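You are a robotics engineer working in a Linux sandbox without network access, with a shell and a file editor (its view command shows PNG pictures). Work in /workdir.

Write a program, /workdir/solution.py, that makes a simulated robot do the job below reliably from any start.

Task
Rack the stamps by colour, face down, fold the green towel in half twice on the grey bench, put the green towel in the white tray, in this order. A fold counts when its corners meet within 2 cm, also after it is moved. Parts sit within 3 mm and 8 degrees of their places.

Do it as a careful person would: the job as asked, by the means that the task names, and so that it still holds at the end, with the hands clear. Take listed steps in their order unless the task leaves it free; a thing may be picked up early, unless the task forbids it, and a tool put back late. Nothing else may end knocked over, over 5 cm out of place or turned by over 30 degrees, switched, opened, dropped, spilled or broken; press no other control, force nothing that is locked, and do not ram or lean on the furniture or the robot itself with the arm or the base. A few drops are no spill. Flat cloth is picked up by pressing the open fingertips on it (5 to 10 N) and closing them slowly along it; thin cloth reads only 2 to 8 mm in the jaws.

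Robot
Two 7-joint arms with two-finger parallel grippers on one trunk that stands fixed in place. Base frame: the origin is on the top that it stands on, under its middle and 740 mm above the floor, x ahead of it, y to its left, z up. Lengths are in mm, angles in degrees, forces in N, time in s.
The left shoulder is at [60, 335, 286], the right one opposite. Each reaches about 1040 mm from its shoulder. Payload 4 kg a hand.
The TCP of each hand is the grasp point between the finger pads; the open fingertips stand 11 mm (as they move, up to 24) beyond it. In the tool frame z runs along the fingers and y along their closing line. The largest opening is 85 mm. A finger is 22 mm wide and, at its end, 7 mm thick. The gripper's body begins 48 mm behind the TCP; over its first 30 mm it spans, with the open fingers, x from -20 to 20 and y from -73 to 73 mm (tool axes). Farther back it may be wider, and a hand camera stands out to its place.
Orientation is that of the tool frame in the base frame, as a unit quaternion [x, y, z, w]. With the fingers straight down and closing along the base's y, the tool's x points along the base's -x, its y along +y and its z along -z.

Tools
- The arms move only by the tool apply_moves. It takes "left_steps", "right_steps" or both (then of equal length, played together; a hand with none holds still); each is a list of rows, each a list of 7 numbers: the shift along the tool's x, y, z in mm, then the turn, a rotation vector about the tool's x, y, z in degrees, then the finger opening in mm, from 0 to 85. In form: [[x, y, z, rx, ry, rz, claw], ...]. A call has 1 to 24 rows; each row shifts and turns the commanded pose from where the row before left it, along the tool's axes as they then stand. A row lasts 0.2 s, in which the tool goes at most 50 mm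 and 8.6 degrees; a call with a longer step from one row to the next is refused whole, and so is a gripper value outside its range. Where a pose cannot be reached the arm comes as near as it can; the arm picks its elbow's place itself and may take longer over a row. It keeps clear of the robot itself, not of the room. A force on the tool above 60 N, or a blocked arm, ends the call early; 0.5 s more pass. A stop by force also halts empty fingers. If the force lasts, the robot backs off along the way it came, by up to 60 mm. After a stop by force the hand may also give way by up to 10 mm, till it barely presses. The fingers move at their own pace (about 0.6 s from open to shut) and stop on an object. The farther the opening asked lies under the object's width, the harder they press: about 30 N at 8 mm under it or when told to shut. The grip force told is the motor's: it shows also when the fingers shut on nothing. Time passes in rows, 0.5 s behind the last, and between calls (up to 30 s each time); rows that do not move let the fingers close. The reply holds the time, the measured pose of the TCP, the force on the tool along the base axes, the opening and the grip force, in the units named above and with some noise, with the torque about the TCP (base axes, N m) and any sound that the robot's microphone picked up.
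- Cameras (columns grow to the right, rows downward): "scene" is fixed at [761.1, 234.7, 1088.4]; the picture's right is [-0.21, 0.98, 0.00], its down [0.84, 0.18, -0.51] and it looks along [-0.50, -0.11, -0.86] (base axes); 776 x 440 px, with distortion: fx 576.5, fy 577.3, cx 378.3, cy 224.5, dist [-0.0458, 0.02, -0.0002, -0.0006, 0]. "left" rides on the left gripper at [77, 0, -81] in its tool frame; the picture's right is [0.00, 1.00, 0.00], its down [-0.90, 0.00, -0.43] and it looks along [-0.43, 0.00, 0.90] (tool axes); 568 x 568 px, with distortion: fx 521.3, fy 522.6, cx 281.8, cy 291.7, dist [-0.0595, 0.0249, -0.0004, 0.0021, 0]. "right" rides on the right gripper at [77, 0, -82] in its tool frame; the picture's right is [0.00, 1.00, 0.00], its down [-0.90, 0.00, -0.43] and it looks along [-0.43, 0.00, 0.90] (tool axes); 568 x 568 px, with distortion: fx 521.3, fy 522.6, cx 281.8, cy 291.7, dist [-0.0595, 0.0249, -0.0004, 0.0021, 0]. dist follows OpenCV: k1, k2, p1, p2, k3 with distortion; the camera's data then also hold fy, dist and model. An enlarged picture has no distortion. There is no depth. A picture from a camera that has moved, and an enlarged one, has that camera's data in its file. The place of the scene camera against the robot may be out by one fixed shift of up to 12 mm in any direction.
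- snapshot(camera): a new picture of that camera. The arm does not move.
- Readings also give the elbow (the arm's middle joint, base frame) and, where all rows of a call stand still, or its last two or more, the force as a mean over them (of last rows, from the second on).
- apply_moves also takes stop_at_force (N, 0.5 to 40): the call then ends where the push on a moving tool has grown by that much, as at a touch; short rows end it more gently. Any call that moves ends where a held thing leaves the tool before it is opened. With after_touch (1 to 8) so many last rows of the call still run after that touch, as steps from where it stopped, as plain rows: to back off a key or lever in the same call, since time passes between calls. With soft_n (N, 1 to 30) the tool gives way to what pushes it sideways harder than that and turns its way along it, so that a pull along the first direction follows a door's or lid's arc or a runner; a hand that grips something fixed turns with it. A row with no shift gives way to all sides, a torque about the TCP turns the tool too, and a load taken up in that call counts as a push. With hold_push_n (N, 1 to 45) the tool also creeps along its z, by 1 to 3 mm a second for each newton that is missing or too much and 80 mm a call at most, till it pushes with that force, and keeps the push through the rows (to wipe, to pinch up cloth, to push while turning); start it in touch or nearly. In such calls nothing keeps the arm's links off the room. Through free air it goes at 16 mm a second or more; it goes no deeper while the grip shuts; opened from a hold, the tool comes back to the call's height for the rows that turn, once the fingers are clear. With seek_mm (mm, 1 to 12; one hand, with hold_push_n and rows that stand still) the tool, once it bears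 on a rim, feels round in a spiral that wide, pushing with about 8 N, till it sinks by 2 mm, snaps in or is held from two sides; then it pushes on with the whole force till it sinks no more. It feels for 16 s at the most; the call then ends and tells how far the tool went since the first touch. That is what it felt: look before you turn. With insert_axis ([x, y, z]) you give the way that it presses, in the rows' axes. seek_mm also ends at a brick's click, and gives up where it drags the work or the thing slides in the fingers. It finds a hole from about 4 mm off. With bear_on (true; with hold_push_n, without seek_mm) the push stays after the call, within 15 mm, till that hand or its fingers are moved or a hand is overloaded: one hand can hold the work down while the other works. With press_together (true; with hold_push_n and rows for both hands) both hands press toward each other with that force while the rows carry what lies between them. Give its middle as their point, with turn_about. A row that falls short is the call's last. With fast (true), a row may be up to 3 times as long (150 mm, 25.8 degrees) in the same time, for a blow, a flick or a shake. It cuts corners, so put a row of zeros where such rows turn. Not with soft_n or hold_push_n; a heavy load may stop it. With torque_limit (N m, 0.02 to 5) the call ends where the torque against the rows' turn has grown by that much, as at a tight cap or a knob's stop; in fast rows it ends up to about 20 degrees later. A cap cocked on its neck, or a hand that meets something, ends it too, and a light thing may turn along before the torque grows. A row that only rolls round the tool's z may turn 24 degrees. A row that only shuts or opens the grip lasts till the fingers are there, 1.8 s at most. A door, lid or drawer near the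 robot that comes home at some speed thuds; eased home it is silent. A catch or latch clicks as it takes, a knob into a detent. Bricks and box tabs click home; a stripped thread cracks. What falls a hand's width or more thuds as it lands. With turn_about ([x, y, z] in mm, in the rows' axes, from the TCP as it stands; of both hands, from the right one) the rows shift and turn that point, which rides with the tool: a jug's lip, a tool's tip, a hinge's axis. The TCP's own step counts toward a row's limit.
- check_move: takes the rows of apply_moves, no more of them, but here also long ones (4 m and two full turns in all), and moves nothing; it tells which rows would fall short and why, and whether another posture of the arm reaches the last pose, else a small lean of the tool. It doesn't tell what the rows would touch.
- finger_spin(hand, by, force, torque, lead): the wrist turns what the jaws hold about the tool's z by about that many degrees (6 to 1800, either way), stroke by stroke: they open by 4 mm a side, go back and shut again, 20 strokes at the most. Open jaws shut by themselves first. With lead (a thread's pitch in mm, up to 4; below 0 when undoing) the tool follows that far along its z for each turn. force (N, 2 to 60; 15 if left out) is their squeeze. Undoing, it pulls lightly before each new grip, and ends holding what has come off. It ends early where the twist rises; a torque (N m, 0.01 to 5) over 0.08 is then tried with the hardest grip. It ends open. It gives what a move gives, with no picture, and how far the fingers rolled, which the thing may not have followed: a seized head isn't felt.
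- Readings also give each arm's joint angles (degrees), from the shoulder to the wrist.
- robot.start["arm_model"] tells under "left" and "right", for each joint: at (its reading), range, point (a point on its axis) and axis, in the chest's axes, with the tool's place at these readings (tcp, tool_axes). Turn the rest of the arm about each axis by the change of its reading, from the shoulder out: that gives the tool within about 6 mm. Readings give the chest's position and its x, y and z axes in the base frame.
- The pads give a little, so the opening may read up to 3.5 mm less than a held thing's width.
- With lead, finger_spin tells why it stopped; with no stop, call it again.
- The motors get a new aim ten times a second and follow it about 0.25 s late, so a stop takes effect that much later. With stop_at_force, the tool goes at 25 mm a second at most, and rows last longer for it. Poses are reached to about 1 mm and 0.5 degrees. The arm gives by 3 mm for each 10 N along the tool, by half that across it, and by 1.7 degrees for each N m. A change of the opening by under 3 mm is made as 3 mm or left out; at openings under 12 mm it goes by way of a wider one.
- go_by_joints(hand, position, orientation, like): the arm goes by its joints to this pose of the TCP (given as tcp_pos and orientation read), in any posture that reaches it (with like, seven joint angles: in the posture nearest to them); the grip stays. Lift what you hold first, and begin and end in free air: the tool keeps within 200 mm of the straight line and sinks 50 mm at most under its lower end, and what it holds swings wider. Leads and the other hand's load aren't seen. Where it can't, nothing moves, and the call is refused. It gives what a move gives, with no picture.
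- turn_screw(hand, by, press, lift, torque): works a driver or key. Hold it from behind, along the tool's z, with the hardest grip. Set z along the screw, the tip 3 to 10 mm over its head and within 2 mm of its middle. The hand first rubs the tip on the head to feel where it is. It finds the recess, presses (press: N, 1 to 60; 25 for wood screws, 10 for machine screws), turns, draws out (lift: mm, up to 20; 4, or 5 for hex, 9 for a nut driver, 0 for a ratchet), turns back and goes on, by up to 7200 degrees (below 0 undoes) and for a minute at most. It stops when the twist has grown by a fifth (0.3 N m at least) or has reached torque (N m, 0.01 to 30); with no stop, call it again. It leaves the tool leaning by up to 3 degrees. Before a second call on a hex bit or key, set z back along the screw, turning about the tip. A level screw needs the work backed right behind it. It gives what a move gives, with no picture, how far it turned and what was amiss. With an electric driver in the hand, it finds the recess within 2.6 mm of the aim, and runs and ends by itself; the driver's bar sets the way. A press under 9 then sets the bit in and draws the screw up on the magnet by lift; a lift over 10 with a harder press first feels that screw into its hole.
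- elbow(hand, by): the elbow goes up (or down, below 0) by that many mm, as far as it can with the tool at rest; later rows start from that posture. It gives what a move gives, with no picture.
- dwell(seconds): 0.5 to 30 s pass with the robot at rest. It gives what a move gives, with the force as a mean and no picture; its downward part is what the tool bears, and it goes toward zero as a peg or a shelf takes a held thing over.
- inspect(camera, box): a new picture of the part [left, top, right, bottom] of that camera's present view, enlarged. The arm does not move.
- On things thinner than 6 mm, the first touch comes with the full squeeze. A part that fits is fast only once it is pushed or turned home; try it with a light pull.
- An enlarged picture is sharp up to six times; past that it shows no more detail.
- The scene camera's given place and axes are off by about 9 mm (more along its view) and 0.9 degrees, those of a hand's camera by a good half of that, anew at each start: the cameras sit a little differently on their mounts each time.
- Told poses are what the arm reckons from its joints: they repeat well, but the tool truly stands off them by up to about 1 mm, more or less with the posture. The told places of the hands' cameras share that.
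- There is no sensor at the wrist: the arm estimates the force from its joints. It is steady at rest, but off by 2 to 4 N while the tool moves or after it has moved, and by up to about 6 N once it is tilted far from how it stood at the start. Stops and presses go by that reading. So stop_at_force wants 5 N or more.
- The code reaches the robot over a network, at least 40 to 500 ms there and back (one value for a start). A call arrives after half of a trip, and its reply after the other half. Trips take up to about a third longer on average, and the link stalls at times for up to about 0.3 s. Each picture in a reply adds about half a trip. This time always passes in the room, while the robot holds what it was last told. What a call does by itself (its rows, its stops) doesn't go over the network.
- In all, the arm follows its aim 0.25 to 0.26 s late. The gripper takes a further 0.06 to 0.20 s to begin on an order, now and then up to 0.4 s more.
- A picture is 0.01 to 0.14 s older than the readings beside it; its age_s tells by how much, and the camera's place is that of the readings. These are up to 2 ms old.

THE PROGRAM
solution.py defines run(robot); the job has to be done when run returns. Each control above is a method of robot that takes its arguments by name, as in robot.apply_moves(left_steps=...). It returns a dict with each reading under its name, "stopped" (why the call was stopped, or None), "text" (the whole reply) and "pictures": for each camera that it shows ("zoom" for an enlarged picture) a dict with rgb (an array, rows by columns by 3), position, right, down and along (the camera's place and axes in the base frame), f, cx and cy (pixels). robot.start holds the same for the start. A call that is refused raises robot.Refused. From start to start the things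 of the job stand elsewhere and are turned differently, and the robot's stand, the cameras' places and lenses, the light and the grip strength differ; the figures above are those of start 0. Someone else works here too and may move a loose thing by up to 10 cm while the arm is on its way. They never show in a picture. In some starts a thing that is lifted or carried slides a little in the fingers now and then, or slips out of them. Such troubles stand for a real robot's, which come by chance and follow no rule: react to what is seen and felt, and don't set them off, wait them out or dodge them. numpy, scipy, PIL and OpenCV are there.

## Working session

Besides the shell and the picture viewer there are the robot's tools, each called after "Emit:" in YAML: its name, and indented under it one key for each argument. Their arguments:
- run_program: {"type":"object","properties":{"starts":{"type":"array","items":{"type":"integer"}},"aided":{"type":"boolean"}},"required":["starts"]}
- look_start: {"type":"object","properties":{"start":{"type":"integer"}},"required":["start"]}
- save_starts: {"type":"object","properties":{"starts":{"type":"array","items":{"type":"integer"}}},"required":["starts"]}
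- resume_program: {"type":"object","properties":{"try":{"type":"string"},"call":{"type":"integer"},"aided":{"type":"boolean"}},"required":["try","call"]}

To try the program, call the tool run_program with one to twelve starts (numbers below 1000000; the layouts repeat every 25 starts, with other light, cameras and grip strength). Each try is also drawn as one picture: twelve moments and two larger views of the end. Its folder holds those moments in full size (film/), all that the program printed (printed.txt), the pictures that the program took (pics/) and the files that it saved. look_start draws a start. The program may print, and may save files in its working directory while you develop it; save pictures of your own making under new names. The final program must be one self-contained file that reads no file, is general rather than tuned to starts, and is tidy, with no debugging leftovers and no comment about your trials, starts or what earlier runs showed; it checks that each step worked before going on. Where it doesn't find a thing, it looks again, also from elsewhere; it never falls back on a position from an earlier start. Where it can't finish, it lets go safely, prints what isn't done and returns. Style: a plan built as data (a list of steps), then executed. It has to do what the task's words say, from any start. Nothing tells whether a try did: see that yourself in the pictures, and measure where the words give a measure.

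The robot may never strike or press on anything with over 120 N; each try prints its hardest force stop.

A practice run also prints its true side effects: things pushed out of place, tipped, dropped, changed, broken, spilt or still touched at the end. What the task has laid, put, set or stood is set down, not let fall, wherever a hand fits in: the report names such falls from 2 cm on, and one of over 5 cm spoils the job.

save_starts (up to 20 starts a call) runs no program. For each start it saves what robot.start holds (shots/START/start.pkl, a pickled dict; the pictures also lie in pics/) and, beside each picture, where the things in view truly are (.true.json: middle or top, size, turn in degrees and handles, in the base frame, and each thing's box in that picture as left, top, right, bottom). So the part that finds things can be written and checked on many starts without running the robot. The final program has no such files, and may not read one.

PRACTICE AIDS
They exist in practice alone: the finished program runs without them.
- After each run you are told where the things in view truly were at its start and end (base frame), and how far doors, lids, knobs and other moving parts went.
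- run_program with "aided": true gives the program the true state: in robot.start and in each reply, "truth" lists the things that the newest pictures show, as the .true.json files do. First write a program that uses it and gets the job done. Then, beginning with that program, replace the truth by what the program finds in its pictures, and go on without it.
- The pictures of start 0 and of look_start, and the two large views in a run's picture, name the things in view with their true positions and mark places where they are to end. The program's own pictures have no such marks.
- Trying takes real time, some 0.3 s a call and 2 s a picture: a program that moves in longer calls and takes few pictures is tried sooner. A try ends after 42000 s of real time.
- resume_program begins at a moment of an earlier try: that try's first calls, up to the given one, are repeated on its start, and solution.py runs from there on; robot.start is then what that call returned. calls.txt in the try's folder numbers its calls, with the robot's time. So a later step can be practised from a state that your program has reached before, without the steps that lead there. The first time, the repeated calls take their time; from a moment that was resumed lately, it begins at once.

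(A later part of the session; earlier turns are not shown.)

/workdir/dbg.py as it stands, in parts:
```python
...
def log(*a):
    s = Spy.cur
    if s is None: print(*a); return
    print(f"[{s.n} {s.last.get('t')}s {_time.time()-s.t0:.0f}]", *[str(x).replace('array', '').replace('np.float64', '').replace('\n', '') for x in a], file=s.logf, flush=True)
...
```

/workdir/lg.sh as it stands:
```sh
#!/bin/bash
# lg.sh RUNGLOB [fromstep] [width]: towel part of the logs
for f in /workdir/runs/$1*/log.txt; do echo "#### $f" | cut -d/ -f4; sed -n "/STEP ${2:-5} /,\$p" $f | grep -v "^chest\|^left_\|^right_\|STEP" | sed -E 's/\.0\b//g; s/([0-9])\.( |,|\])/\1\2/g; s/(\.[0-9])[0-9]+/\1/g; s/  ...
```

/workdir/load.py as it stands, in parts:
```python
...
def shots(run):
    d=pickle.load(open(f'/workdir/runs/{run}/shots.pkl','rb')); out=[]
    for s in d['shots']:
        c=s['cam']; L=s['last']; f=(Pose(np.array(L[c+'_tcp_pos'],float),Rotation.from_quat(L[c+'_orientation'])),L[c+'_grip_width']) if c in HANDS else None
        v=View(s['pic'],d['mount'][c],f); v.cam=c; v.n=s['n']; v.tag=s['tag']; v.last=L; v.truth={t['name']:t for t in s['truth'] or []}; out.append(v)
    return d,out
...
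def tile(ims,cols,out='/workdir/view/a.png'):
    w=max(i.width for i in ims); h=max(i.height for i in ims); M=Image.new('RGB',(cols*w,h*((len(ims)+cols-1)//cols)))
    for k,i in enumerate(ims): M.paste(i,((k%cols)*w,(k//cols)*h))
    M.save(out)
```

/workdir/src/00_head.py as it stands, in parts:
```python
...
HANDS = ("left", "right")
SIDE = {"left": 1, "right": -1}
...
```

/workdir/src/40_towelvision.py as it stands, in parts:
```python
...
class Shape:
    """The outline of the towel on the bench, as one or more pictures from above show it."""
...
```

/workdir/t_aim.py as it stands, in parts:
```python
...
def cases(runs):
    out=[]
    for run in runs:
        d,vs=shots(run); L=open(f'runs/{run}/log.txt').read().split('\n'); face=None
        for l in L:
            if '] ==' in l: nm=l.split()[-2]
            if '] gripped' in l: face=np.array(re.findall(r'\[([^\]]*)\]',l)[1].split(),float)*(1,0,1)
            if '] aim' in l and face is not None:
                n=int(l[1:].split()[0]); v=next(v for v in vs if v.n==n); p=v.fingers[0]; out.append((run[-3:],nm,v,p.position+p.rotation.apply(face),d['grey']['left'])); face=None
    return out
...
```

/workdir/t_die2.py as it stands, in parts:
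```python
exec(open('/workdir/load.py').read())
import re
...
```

View /workdir/view/a.png

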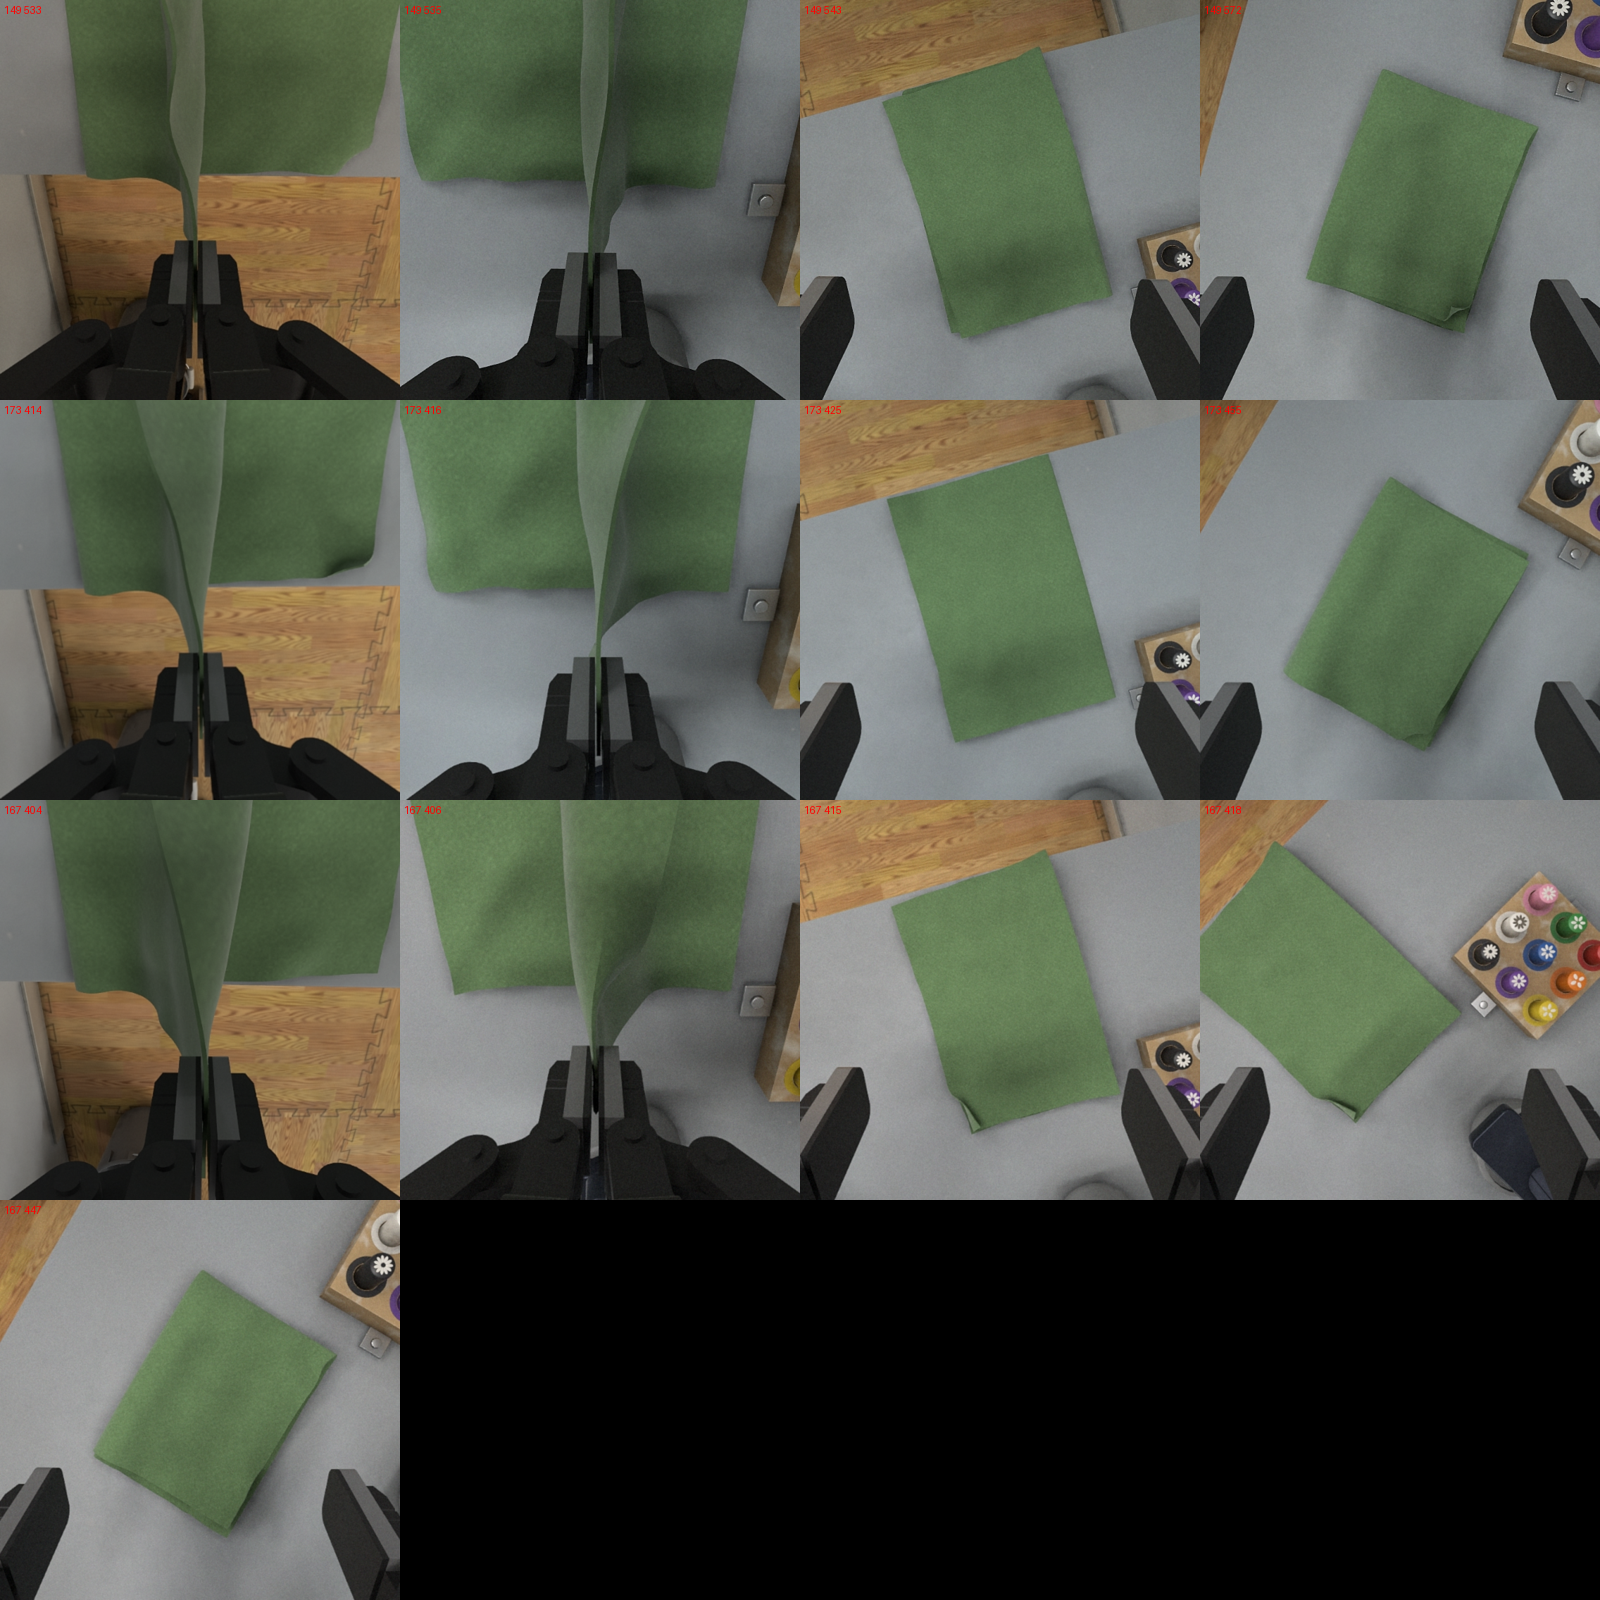

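```bash
cd /workdir && python3 layers.py 036 039 040 041 042; diff src_good3/50_towel.py src/50_towel.py | sed -n '/way = /,+14p' | head -60
```

```text
>         way = [(start + (8, 0, 25), 0, 45), (start + (18, 45, 35), 20, 40),
>                (start + (5, 115, 35), 55, 35), (start + (-45, 180, 35), 90, 30),
>                (rim + (85, -115, 45), 110, 25), (rim + (35, -45, 75), 115, 25), (rim + (-5, 55, 70), 105, 35),
>                (end + (-5, -20, 45), 92 + turn, 45), (end + (0, 3, 35), 90 + turn, 45),
>                (end + (0, 0, TRAY_FLOOR + 14), 90 + turn, 25)]
>         arms.move({"left": [holding(*station) for station in way]}, 15)
450c450,452
<         self.folded_corners(shape, self.size[::-1])
---
>         log("fold", towel())
>         if not shape.is_folded(towards(turn + 90), self.size[::-1] / 2):
>             raise Trouble("the towel's corners no longer meet")Traceback (most recent call last):
  File "/workdir/layers.py", line 14, in <module>
    lo=[i for i in range(4) if E[i,2]<60]; hi=[i for i in range(4) if i not in lo]
                               ^
NameError: name 'E' is not defined
```

```bash
cd /workdir && cat > t_slid.py <<'E'
import glob,re,json,numpy as np
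for f in sorted(glob.glob('runs/039*/log.txt')+glob.glob('runs/04[0-5]*/log.txt')):
    step=None; out=[]
    for l in open(f):
        m=re.search(r'STEP (\d+)',l)
        if m: step=int(m.group(1))
        if '] slid' in l:
            c=[np.array(re.findall(r'-?[\d.]+',x),float) for x in re.findall(r'\(\[([^\]]*)\]\)',l)[:2]]
            T=np.array(json.loads(re.search(r'T(\[\[.*\]\])',l).group(1)))
            if step==9:
                s=[]
                for p in c:
                    t=T[np.linalg.norm(T[:,:2]-p[:2],axis=1).argmin()]; s.append(f'{p[0]-450:3.0f}/({t[0]-450},{t[2]})')
                out.append(' '.join(s))
            else: out.append(f'[{step}: {c[0][0]-450:.0f} {c[1][0]-450:.0f}]')
    if out: print(f[5:8],f[14:17],' | '.join(out))
E
python3 t_slid.py
```

```text
039 100  12/(14,-2)  13/(13,2) | [11: 13 13] | [12: 13 10]
039 105  11/(14,-3)  12/(12,-3) | [11: 12 11] | [12: 7 16] | [12: 14 15]
039 106  12/(13,-2)  14/(13,-2) | [11: 8 10] | [11: 13 14] | [12: 16 11]
039 108  10/(11,1)  13/(14,0) | [11: 13 13] | [12: 14 11]
039 110  10/(13,-1)  12/(12,4) | [11: 13 10] | [12: 15 9]
039 112  12/(15,-2) -10/(-10,1) |  13/(16,-5) -10/(-11,1) |  13/(17,-7)  -6/(-7,1) |  15/(19,-8)  -7/(-7,1) |  11/(12,9)  -4/(-4,3) |  12/(13,9)  -4/(-5,3) |  13/(13,9)  -4/(-5,3) |  12/(13,9)  -4/(-5,3) |   8/(10,1) -58/(-59,5) |  16/(19,-1) -38/(-39,5) |  17/(20,-3) -38/(-39,5) |  17/(21,-4) -38/(-39,5)
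039 114   9/(12,0)  10/(9,1) | [11: 9 11] | [12: 10 13]
039 116  14/(16,0)  -4/(-4,1) |  15/(18,-1)  -0/(-1,1) |  15/(18,-2)   3/(2,1) |   9/(15,-10)   4/(3,1)
039 121  -4/(-2,1)  11/(12,-1) |   7/(9,1)  12/(12,-1) |   7/(10,1)  12/(13,-1) |   9/(11,0)  13/(14,-2) | [11: 11 12] | [12: 12 14]
040 124  17/(14,10)  12/(15,-5) | [11: 16 15]
040 125  10/(13,-6)  10/(10,0) | [11: 11 13]
040 127  10/(13,-9)  11/(12,-2) | [11: 13 10] | [12: 10 12]
040 128   9/(12,-5)  13/(14,-4) | [11: 11 12] | [12: 20 14]
040 129  10/(12,1)  12/(11,0) | [11: 10 12] | [12: 10 12]
040 132  13/(15,-4)  13/(14,-1) | [11: 17 14] | [12: 14 13]
040 134   8/(11,-6)  15/(14,5) |   3/(12,-12)  16/(15,5) |   1/(4,-28)  16/(17,2) |   8/(5,-37)  15/(16,-4)
040 137  12/(14,-4)  11/(13,1) | [11: 13 14] | [12: 17 11]
040 140  11/(13,-9)  11/(12,1) | [11: 15 14] | [12: 14 13]
040 144  11/(13,-5)  12/(13,1) | [11: 14 14] | [12: 15 14]
040 147  11/(13,-3)  11/(13,0) | [11: 12 11] | [12: 11 10]
045 149  13/(14,-3)  14/(12,3) | [11: 13 13] | [12: 14 15]
045 150  11/(14,-6)  13/(15,-4) | [11: 12 12] | [12: 10 16]
045 151  13/(14,-5)  14/(15,1) | [11: 17 12] | [12: 16 12]
045 157  14/(14,8)   9/(13,-10) | [11: 13 9] | [12: 14 10]
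045 159  10/(13,-8)  10/(11,1) | [11: 14 13] | [12: 13 12]
045 161  12/(14,-1)   2/(7,-12) |  12/(14,-4)   8/(9,-17)
045 163  17/(16,4)  13/(13,-2) | [11: 15 15] | [12: 14 13]
045 166  12/(14,-1)   8/(12,-9) | [11: 13 11] | [12: 12 11]
045 167  11/(13,-4)   5/(10,-11) |  10/(15,-11)   6/(12,-18) | [11: 12 13] | [12: 12 13]
045 168  11/(12,-5)  13/(15,-5) | [11: 16 14] | [12: 17 13]
045 170  10/(11,1)  12/(13,-4) | [11: 11 11] | [12: 15 11]
045 173  13/(15,-1)  13/(14,-5) | [11: 12 14] | [12: 15 14]
```

```bash
cd /workdir && python3 layers.py 039 040; diff src_good3/50_towel.py src/50_towel.py | tail -60 | grep '^<'
```

```text
039 100  -4  -7  -2 |   1   3   2 |  -3  -7   0 |  -6  -3   8 |   2  -5   6 |  -7  -6   0 |  -8  -3   7 |   1  -7   8 |  10  11
039 105   2   0  12 |   5   1   1 |   0   1   3 |  -9  -2  11 |   0   0   9 |  -3   1   5 |  -9  -3   9 |   2   0   7 |  14  13
039 106   0  -5   2 |   2  -3   3 |   1  -4   2 | -11  -6   5 |  -3  -2   9 |  -2  -3   1 | -10  -6   2 |  -4  -5   9 |  13  12
039 108  -5  -1   1 |   0   3   2 |  -3  -1   1 |  -5  -3   2 |   3  -5   7 |  -4  -2   2 |  -5  -4   3 |   4  -4   7 |  10  10
039 110   4   2  -1 |   6  -8   1 |   4   2   0 | -17  -5  -6 |  -3   3   6 |   0   0   2 | -13  -8   1 |   0   0   5 |  23  16
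039 114  -3  -3   0 |   4   1   2 |  -2  -2   1 |  -6  -1   2 |   3   2  12 |  -4  -3   1 |  -7  -4   2 |   1  -3  11 |  14  12
039 121  -2  -2   0 |   2   3   2 |  -1  -1   2 |  -7  -3   4 |  -4  -5   5 |  -2  -1   2 |  -7  -5   3 |  -4  -8   4 |   9  10
040 124  -7  -6   4 |  -7   0   2 |  -7  -4   3 |  -8  -7  12 |  -8  -6  14 | nan nan nan | nan nan nan | nan nan nan |  17 nan
040 125  -1  -6   2 |   3  -6   5 |  -1  -5   2 | -14  -7   4 |  -8  -3  13 | nan nan nan | nan nan nan | nan nan nan |  16 nan
040 127  -4  -7   5 |  -4   8   2 |  -3  -7   2 | -11  -5   5 |  -9 -10   8 |  -3  -7   1 |  -9  -7   7 |  -6 -12   7 |  16  15
040 128  -2   3   1 |  -2   5   1 |  -3   3   2 | -15  -2   8 |  -7  -4   8 |  -4   2   2 | -13  -3   8 |  -6  -4   9 |  17  16
040 129  -6  -5   0 |  -3   0   2 |  -5  -6   0 |  -3  -4   3 |  -1  -3   9 |  -6  -5   0 |  -7  -4   2 |  -3  -6   9 |  10  11
040 132   0  -4   8 |   7  -2   0 |   3  -1   3 |  -7  -5   3 |   5   0   6 |  -1  -2   5 |  -7  -5   6 |   5   0   6 |  13  13
040 137  -2  -3   1 |   1   0   8 |   1  -1   2 |  -7  -3   5 |  -1  -5  14 |  -1  -1   2 |  -6  -4   6 |   1  -7  14 |  15  16
040 140  -2  -1   1 |   3  -4   5 |   0   1   2 |  -6  -3   5 |  10  -2  12 |  -5  -1   2 | -10  -5   2 |   1  -5  10 |  17  14
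040 144  -6  -4  -1 |  -2   5   1 |   1  -1   2 |  -5  -4   2 |  -3  -7   6 |  -2  -1   1 |  -7  -4   2 |  -5  -8   5 |  10  11
040 147  -2   3   1 |  -4   8   6 |  -4   1   1 | -17  -4   2 | -11 -10  16 |  -4   0   1 | -14  -6   3 |  -9 -13  15 |  22  22
        f1 back     | f1 front    | f2 L2       | L3          | L4          | tray L2     | L3          | L4
mean     -2  -3   2 |   1   1   3 |  -1  -2   2 |  -9  -4   4 |  -2  -4   9 |  -3  -2   2 |  -9  -5   4 |  -1  -5   8 |  15  13
sd        3   3   3 |   4   4   2 |   3   3   1 |   4   2   4 |   5   4   3 |   2   2   1 |   3   1   3 |   4   4   3 |   4   3
< 
<     def check_fold(self, size):
<         corners, sides = self.folded_corners(self.survey("right", 150 + size[0]), size)
<         self.size, self.front = sides if self.layers == 1 else size, {hand: corners[1, SIDE[hand]] for hand in HANDS}
<         self.lay_onto(ends, span, 90, [(90, 125, (0, 0), (0, 0)), (25, 60, (0, 0), (0, 5)), (0, 9, (0, 0), (0, 5))], 11)
<         self.check_fold(self.size / (1, 2))
<         self.carry(span, -90, [(start + (-back, 0, z), 0, (tilt, lean), (tilt, -8))
<                                for back, z, tilt, lean in ((20, 45, 35, 8), (70, 100, 15, 8), (128, 120, 0, 8), (184, 100, -5, 3))], 15)
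<                       [(70, 100, (-5, 3), (-5, -9)), (25, 55, (0, -1), (2, -9)), (0, 14, (6, -3), (8, -9))], 9)
<         self.check_fold(self.size / (2, 1))
<         log("gripped", peek(arms))
<         rim, end = tray - TRAY_SIZE[1] / 2 * along, tray + (self.size[0] / 2 - OVERHANG - 8) * along
<         arms.move({"left": [holding(*station) for station in (
<             (start + (8, 0, 25), 0, 45), (start + (18, 45, 35), 20, 40), (start + (5, 115, 35), 55, 35),
<             (start + (-45, 180, 35), 90, 30), (rim + (85, -115, 45), 110, 25), (rim + (35, -45, 75), 115, 25))]}, 15)
<         log("rim", peek(arms))
<         arms.move({"left": [holding(*station) for station in (
<             (rim + (-5, 55, 70), 105, 35), (end + (-5, -20, 45), 92 + turn, 45), (end + (0, 3, 35), 90 + turn, 45))]}, 15)
<         log("in", peek(arms))
<         arms.move({"left": holding(end + (TRAY_FLOOR + 14) * UP, 90 + turn, 25)}, 15)
<         self.folded_corners(shape, self.size[::-1])
```

```bash
cd /workdir && ./lg.sh 045_start161 5 200 | grep -v "tip \[\|level\|lean\|elbow" | head -150
```

```text
045_start161
300 pinch right [227 201 0] -160.3 94.3 20.5 0 T[[227,203,1],[135,174,1],[-5,187,1],[126,10,1]]
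303 shut [-0.0 -0.2 0.0] [0.5 0.6 9.8] [1.9 1.2 2.2] 2.4
306 hold [2.4]
315 kite [303 151 0] 425.7 96.0 18.5 T[[303,-287,38],[270,-27,2],[303,152,3],[314,-55,1]]
320 pinch left [302 152 0] -117.4 93.9 61.5 -10 T[[303,-287,38],[270,-27,2],[303,152,3],[314,-55,1]]
323 shut [-0.2 -0.4 0.0] [-2 0.7 9.6] [0.2 2.7 3.0] 2.8
326 hold [2.8, 2.4]
327 stretched 396 429.8 [-0.3 -1.1 -0.4] [0.4 3.5 0.3]
327 hold [2.8, 2.4]
333 hold [2.8, 2.4]
336 top left [383 95 0] False 0.4
336 top right [428 -15 0] False 8.4
342 triangle right [428 -5 0] 244.0 T[[231,-156,32],[429,-5,1],[195,307,2],[385,105,2]]
346 pinch left [428 -5 0] 172.5 104.1 352.0 0 T[[231,-156,33],[429,-5,1],[195,307,2],[385,105,2]]
349 shut [0.2 -0.2 -0.1] [-1.4 0.5 9.3] [1.6 -1.2 1.5] 2.4
352 stretched 225 233.9 [-0.8 0.2 -0.7] [0.8 0.6 -3.2]
352 hold [2, 2.4]
356 hold [2, 2.4]
358 spread T[[398,-73,403],[392,191,374],[395,132,48],[446,44,132]]
360 hold [2, 2.4]
361 spread T[[270,-73,33],[253,177,4],[381,143,7],[334,-35,4]]
368 hem [(2), ([325, -86, 0]), ([275, 191, 0]), np.int64(30), [114.8, 100.7]] T[[280,-89,16],[274,190,5],[380,143,7],[334,-34,4]]
368 TROUBLE take the towel's flat side the towel does not lie flat
380 pinch right [382 142 0] -148.5 79.8 31.0 0 T[[280,-89,16],[274,190,5],[380,143,7],[334,-34,4]]
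383 shut [0.0 -0.3 -0.0] [0.6 3.2 8.3] [1.3 1.6 1.5] 4.4
386 hold [2.4]
395 kite [359 34 0] 316.3 108.7 15.6 T[[293,-46,5],[374,-127,2],[308,-294,53],[239,-28,9]]
408 pinch right [359 37 0] -105.5 121.9 73.4 0 T[[293,-46,5],[374,-127,3],[291,-297,35],[239,-28,8]]
411 shut [-0.1 0.0 0.0] [0 1.1 10.3] [1.6 0.9 2.4] 2
412 [ease] right 4 5 [325 95 220] [58 30 0 82 -0 68 -165]
414 [stop] stopped in row 17 (right hand): the held thing left the tool; the commanded pose is now the measured one
414 TROUBLE take the opposite corner stopped in row 17 (right hand): the held thing left the tool; the commanded pose is now the measured one
427 pinch right [194 211 0] -5.4 94.4 173.4 0 T[[218,232,1],[388,163,3],[303,43,9],[310,286,1]]
430 shut [0.1 0.1 0 ] [-1.1 -0.2 8.8] [1.2 1.7 2.6] 6.4
433 hold [2.4]
442 kite [348 116 0] 393.4 55.6 67.9 T[[308,-301,5],[358,-31,18],[350,117,6],[337,24,3]]
446 pinch left [348 117 0] -130.1 60.0 46.6 0 T[[308,-301,5],[358,-31,18],[350,117,6],[337,24,3]]
449 [stop] stopped in row 9 (left hand): the held thing left the tool; the commanded pose is now the measured one
449 shut [0 0 -0.0] [-0.9 0 1.4] [0.1 -1.0 0.6] 33.6
452 hold [2, 2.4]
453 stretched 360 430.5 [1.7 -2.5 -1 ] [0.3 4.3 0.1]
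453 hold [2, 2.4]
459 hold [2, 2.4]
462 top left [408 88 0] False 0.5
462 top right [408 88 0] False 0.3
469 triangle left [410 103 0] 268.6 T[[249,-161,1],[321,107,11],[224,304,15],[411,102,2]]
473 pinch right [412 101 0] -179.7 92.5 3.1 0 T[[249,-161,1],[322,107,11],[226,301,13],[411,102,2]]
476 shut [0 -0.1 -0.1 ] [0.6 0.7 10.4] [0.5 2.5 1.8] 5.6
477 [stop] stopped in row 3 (right hand): the held thing left the tool; the commanded pose is now the measured one
484 pinch right [418 112 0] -177.3 85.3 3.1 0 T[[270,-158,1],[326,116,10],[215,309,11],[418,112,2]]
487 shut [-0.3 -0.0 0.0] [0.4 0.9 6.4] [1.2 1.6 1.7] 6.8
489 stretched 245 245.4 [1.2 -0.8 -0.9] [-0.8 1.6 -2.6]
489 hold [2, 2.4]
490 hold [2, 2.4]
491 spread T[[371,-77,39],[377,198,74],[407,193,388],[384,-76,405]]
493 hold [2, 2.4]
494 spread T[[428,-67,1],[375,222,4],[284,194,20],[258,-76,32]]
504 hem [(0.4), ([427, -67, 0]), ([376, 222, 0]), np.int64(6), [103.2, 97.9]] T[[428,-67,1],[376,222,4],[306,202,7],[281,-70,13]]
508 press [((3.4), (-0.5)), ((2.7), (1.1))]
509 pressed [((2.2), (9.2)), ((2), (8.8))]
514 slid {'left': ([462.3, 173.3, 0 ]), 'right': ([452.3, -115.3, 0 ])} T[[457,-113,-12],[464,176,-1],[390,170,6],[317,-93,13]]
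515 press [((2.6), (1.6)), ((2.5), (1))]
516 pressed [((2.2), (9.7)), ((2.1), (7.1))]
521 slid {'left': ([461.5, 174.0, 0 ]), 'right': ([457.5, -113.9, 0 ])} T[[459,-111,-17],[464,178,-4],[392,171,6],[327,-96,13]]
524 face [([-0.2, -1.8, 4.3]), ([-0.2, 2.3, -0.8])]
524 hold [2.4, 2.8]
529 hold [2, 2.4]
531 hold [2, 2.4]
535 ends {'left': ([440.3, 126.3, 0 ]), 'right': ([155.0, 96.7 , 0 ])} 286.8 T[[157,19,130],[445,18,148],[440,127,1],[161,82,7]]
536 hold [2, 2.4]
543 fold T[[159,98,12],[436,91,24],[446,135,1],[163,113,3]]
543 fold is -7.6 [-10.8 -30.4 ] 93
543 TROUBLE fold the towel in half the towel's corners do not meet
553 pinch right [451 -50 0] 141.3 93.4 321.0 0 T[[159,98,12],[436,91,24],[446,135,1],[163,113,3]]
556 shut [-0.6 -0.1 -0.1] [0.9 3.2 9.9] [2.8 2.9 2.7] 7.2
559 hold [3.2]
567 kite [280 40 0] 315.9 100.9 17.3 T[[280,42,12],[366,-191,1],[252,-142,17],[294,-1,8]]
579 pinch right [281 45 0] -76.4 88.3 99.2 0 T[[280,42,12],[367,-191,1],[252,-141,17],[294,0,8]]
582 shut [-0.1 -0.5 0.2] [-2.2 2.8 9.5] [-0.9 2.1 1.5] 3.2
586 hold [3.2]
595 kite [419 115 0] 408.2 88.3 90.6 T[[307,-277,47],[274,-76,1],[418,115,11],[265,32,5]]
599 pinch left [420 114 0] 170.5 83.6 352.5 0 T[[307,-277,47],[274,-76,1],[418,115,11],[265,32,5]]
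602 shut [0.4 -0.3 0.2] [0.9 -2.5 10.4] [1.8 -2.6 2.1] 7.2
607 hold [3.2, 3.2]
608 stretched 393 429.9 [0.9 -0.9 0.5] [-0.6 3.2 -0.1]
608 hold [3.2, 3.2]
614 hold [3.2, 3.2]
617 top left [393 153 0] False 2.7
617 top right [377 29 0] False 0.4
624 triangle left [404 154 0] 230.9 T[[243,-137,27],[377,41,1],[212,302,22],[395,146,4]]
628 pinch right [407 154 0] -178.8 91.2 4.8 0 T[[243,-134,28],[377,43,1],[211,301,16],[394,148,4]]
631 shut [-0.3 -0.3 0.2] [1.9 1 11.2] [3.7 0.7 4.5] 7.6
634 stretched 212 234.3 [-0.1 -1 -0.3] [-1.3 4.4 -1.4]
634 hold [3.2, 4]
635 hold [3.2, 3.6]
636 spread T[[337,-49,65],[395,169,120],[395,191,392],[398,-72,405]]
638 hold [3.2, 3.6]
639 spread T[[382,-52,1],[279,157,1],[269,189,20],[272,-70,32]]
646 hem [(3.4), ([382, -51, 0]), ([333, 172, 0]), np.int64(7), [95.0, 137.2]] T[[382,-52,1],[279,157,1],[259,194,8],[281,-68,23]]
646 TROUBLE take the towel's flat side the towel does not lie flat
658 pinch right [383 -52 0] 149.4 111.1 326.8 0 T[[382,-52,1],[279,157,1],[259,194,8],[281,-68,23]]
661 shut [0.1 -0.2 -0.0] [-1.3 1.4 9.2] [2.1 0.5 1.9] 7.2
664 hold [3.2]
673 kite [274 176 0] 451.7 96.7 28.6 T[[305,-277,25],[326,-79,2],[274,177,3],[294,-80,6]]
677 pinch left [274 177 0] -71.4 95.8 107.2 -10 T[[305,-277,25],[326,-79,2],[274,177,3],[294,-80,6]]
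680 shut [-0.0 0.0 -0.2] [0.2 -1.6 11.4] [-1.1 1.9 2.1] 2.8
683 hold [2.4, 3.2]
684 stretched 418 429.5 [1.3 -2.5 -0.9] [0.1 3.4 -1.6]
684 hold [2.4, 3.2]
690 hold [2.4, 3.2]
693 top left [425 -8 0] True 0.4
693 top right [425 -8 0] False 9.1
699 triangle right [424 1 0] 244.6 T[[226,-145,19],[425,1,1],[199,310,14],[401,121,4]]
703 pinch left [424 1 0] 169.6 101.6 349.4 0 T[[225,-145,19],[425,1,1],[199,310,14],[401,121,4]]
706 shut [0.0 -0.2 0.0] [-1.7 -1.6 9.6] [1.1 -1.8 1.7] 2.4
709 stretched 227 232.2 [-3.1 -2 1.3] [1.5 4.3 -2.1]
709 hold [2, 3.2]
713 hold [2, 3.2]
714 spread T[[398,-62,386],[412,185,392],[403,222,48],[432,-41,72]]
716 hold [2, 3.2]
717 spread T[[274,-64,17],[290,185,8],[397,229,1],[376,-59,4]]
724 hem [(1.0), ([386, -65, 0]), ([395, 229, 0]), np.int64(16), [108.6, 95.5]] T[[295,-65,12],[297,182,2],[397,229,1],[376,-59,4]]
724 TROUBLE take the towel's flat side the towel does not lie flat
742 pinch right [397 228 0] -129.9 95.8 24.8 0 T[[295,-65,12],[297,182,2],[397,229,1],[376,-59,4]]
745 shut [0.3 -0.4 -0.0] [0.3 0.9 8.6] [2.3 1.0 1.7] 7.6
748 hold [2.4]
757 kite [288 133 0] 408.9 108.3 42.0 T[[283,119,1],[365,49,1],[307,-291,39],[293,-74,6]]
762 pinch left [283 137 0] -112.7 112.6 50.8 -10 T[[283,119,1],[365,49,1],[307,-291,39],[293,-74,7]]
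765 shut [0.5 -0.0 -0.4] [1.3 -1.7 10.1] [2.7 -0.0 3.0] 3.2
768 hold [3.2, 2.4]
769 stretched 382 428.1 [-0.6 -1.6 0 ] [-0.6 4 -1.8]
769 hold [3.2, 2.4]
775 hold [3.2, 2.4]
778 top left [355 160 0] False 6.3
778 top right [380 1 0] False 0.7
785 triangle left [355 173 0] 180.0 T[[213,288,24],[355,174,1],[235,-163,29],[379,22,14]]
789 pinch right [356 186 0] -153.9 100.3 23.0 0 T[[212,289,21],[356,187,1],[231,-149,32],[380,34,13]]
792 shut [-0.2 -0.0 0.3] [-1.8 1.5 8.2] [1.5 2.3 1.6] 1.6
795 stretched 160 234.2 [0.2 -0.6 -1.3] [-2.8 3.8 -0.9]
795 hold [3.2, 1.2]
796 [stop] stopped in row 16 (right hand): the held thing left the tool; the commanded pose is now the measured one
796 TROUBLE spread the towel stopped in row 16 (right hand): the held thing left the tool; the commanded pose is now the measured one
814 pinch right [362 292 0] -102.4 93.5 102.1 0 T[[320,242,16],[323,132,17],[263,5,11],[413,191,13]]
817 shut [-0.1 -0.1 -0.2] [-2.7 3.4 7.8] [-0.9 3.0 2.2] 13.2
820 [stop] stopped in row 24 (right hand): the held thing left the tool; the commanded pose is now the measured one
820 TROUBLE take the opposite corner stopped in row 24 (right hand): the held thing left the tool; the commanded pose is now the measured one
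837 pinch right [417 245 0] 128.7 139.4 299.2 0 T[[263,372,17],[346,319,1],[293,265,1],[284,311,21]]
840 shut [-0.2 0.4 -0.2] [-0.8 0.5 8 ] [0.3 2.2 3.4] 4
843 hold [4]
```

```bash
cd /workdir && cat > cyc.py <<'E'
# cyc.py RUN..: one letter code per towel cycle
import glob,re,sys
for f in sorted(sum((glob.glob(f'/workdir/runs/{p}*/log.txt') for p in sys.argv[1:]),[])):
    out=[]; step=0; hem=''
    for l in open(f):
        m=re.search(r'STEP (\d+)',l)
        if m: step=int(m.group(1))
        m=re.search(r'\] hem \[\(([\d.]+)',l)
        if m: hem=f'{float(m.group(1)):.1f}'
        m=re.match(r'\[(\d+) .*TROUBLE (.*)',l)
        if m and step>=5:
            t=m.group(2); k=next((b for a,b in (('lie flat','flat'+hem),('left the tool','slip'),('no hold','slip'),('lie free','nofree'),('come free','nocome'),('no free corner','nocorner'),('did not slide','slide'),('did not get','reach'),('meet','meet'),('straight','straight'),('raise no fold','nofold'),('no longer where','moved'),('hang open','hang')) if a in t),t[-30:])
            out.append(f'{step}:{k}@{m.group(1)}')
    print(f[14:17],f[23:-8],' '.join(out),'->',step)
E
python3 cyc.py 039 040 045
```

```text
039 100 7:nocome@705 7:reach@761 -> 12
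039 105  -> 12
039 106  -> 12
039 107 7:nofree@306 7:reach@371 7:nofree@424 -> 5
039 108 9:flat1.8@336 -> 12
039 110 7:nocome@364 -> 12
039 111 9:flat2.0@332 7:reach@383 9:flat2.0@467 -> 5
039 112 9:slide@350 9:slide@454 9:slide@559 -> 5
039 114  -> 12
039 116 7:nocome@320 7:nofree@368 9:slide@474 -> 5
039 121  -> 12
039 122  -> 2
040 124 7:d pose is now the measured one@326 7:nocome@390 7:nofree@442 7:nocorner@488 11:meet@622 9:flat1.2@694 9:flat2.0@758 -> 5
040 125 11:meet@397 6:r the towel does not trail out@417 7:nofree@463 9:reach@553 7:nofree@597 7:nofree@661 6:d pose is now the measured one@686 -> 5
040 127  -> 13
040 128  -> 13
040 129  -> 13
040 132 7:nofree@305 -> 13
040 134 9:flat2.0@364 7:nofree@421 9:slide@523 7:nofree@565 9:flat1.3@650 6:r the towel does not trail out@669 9:reach@744 -> 5
040 137  -> 13
040 138  -> 1
040 140  -> 13
040 144  -> 13
040 147  -> 13
045 149 9:flat1.7@344 9:flat1.5@431 -> 13
045 150  -> 13
045 151  -> 13
045 157 9:flat2.4@391 9:flat6.0@515 -> 13
045 159 13:meet@520 13:meet@529 -> 13
045 161 9:flat2.0@368 6:slip@414 10:meet@543 9:flat3.4@646 9:flat1.1@724 8:slip@796 6:slip@820 9:flat2.0@940 -> 5
045 163  -> 13
045 166  -> 13
045 167  -> 13
045 168 9:flat2.5@399 -> 13
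045 170  -> 13
045 173 7:slip@309 -> 13
```

```bash
cd /workdir && cat > t_ov.py <<'E'
exec(open('/workdir/load.py').read())
import re
ims=[]
for run in sys.argv[1:]:
    run=run.replace('/','_start'); d,vs=shots(run); step=None
    for l in open(f'runs/{run}/log.txt'):
        m=re.search(r'STEP (\d+)',l)
        if m: step=int(m.group(1))
        if '] slid' in l and step==9:
            n=int(l[1:].split()[0]); V=[v for v in vs if n-3<=v.n<=n and v.cam in HANDS]
            c=[np.array(re.findall(r'-?[\d.]+',x),float) for x in re.findall(r'\(\[([^\]]*)\]\)',l)[:2]]
            for v,p in zip(V,c):
                sh=Shape([v],d['grey'][v.cam]); P=sh.points
                prof=[P[np.abs(P[:,1]-(p[1]-SIDE[v.cam]*k))<1][:,0].max(initial=0)-450 for k in (3,10,20,30,45,60,80,100,120)]
                print(run[-3:],n,v.cam,round(p[0]-450),np.round(prof).astype(int).tolist(),v.origin.round())
                im=Image.fromarray(v.rgb.astype('uint8')); im.thumbnail((300,300)); ims.append(im)
tile(ims,4)
E
python3 t_ov.py 045/167 045/161 040/134 045/157
```

```text
167 385 left 11 [11, 11, 11, 11, 10, 10, 11, 11, -450] [425.  75. 193.]
167 385 right 5 [6, 9, 11, 11, 14, 16, 13, 12, -450] [425. -15. 202.]
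167 392 left 10 [11, 11, 11, 12, 11, 11, 11, 12, -450] [425.  75. 194.]
167 392 right 6 [7, 8, 11, 13, 17, 20, 16, 14, -450] [423. -12. 204.]
161 514 left 12 [12, 13, 12, 11, 11, 10, 6, 6, -450] [421.  77. 199.]
161 514 right 2 [3, 6, 10, 13, 13, 13, 14, 14, -450] [422. -25. 192.]
161 521 left 12 [12, 12, 12, 10, 9, 9, 5, 7, -450] [421.  72. 199.]
161 521 right 8 [8, 9, 11, 15, 15, 14, 17, 16, -450] [421. -23. 193.]
134 502 left 8 [9, 9, 10, 13, 13, 12, 11, 14, -450] [424.  71. 202.]
134 502 right 15 [15, 14, 13, 13, 12, 12, 13, 13, -450] [421. -15. 196.]
134 509 left 3 [5, 8, 10, 15, 18, 16, 13, 15, 16] [422.  74. 201.]
134 509 right 16 [15, 14, 13, 13, 13, 13, 14, 13, -450] [420. -16. 197.]
134 516 left 1 [2, 3, 7, 9, 15, 16, 12, 15, -450] [424.  78. 201.]
134 516 right 16 [16, 14, 13, 13, 14, 15, 16, 15, -450] [421. -17. 196.]
134 523 left 8 [10, 10, 11, 11, 11, 12, 7, 10, -450] [425.  78. 202.]
134 523 right 15 [14, 12, 10, 12, 14, 15, 16, 13, -450] [421. -16. 195.]
157 609 left 14 [14, 14, 14, 14, 15, 14, 12, 12, -450] [425.  78. 202.]
157 609 right 9 [11, 11, 11, 9, 8, 11, 12, 13, -450] [423. -17. 204.]
```

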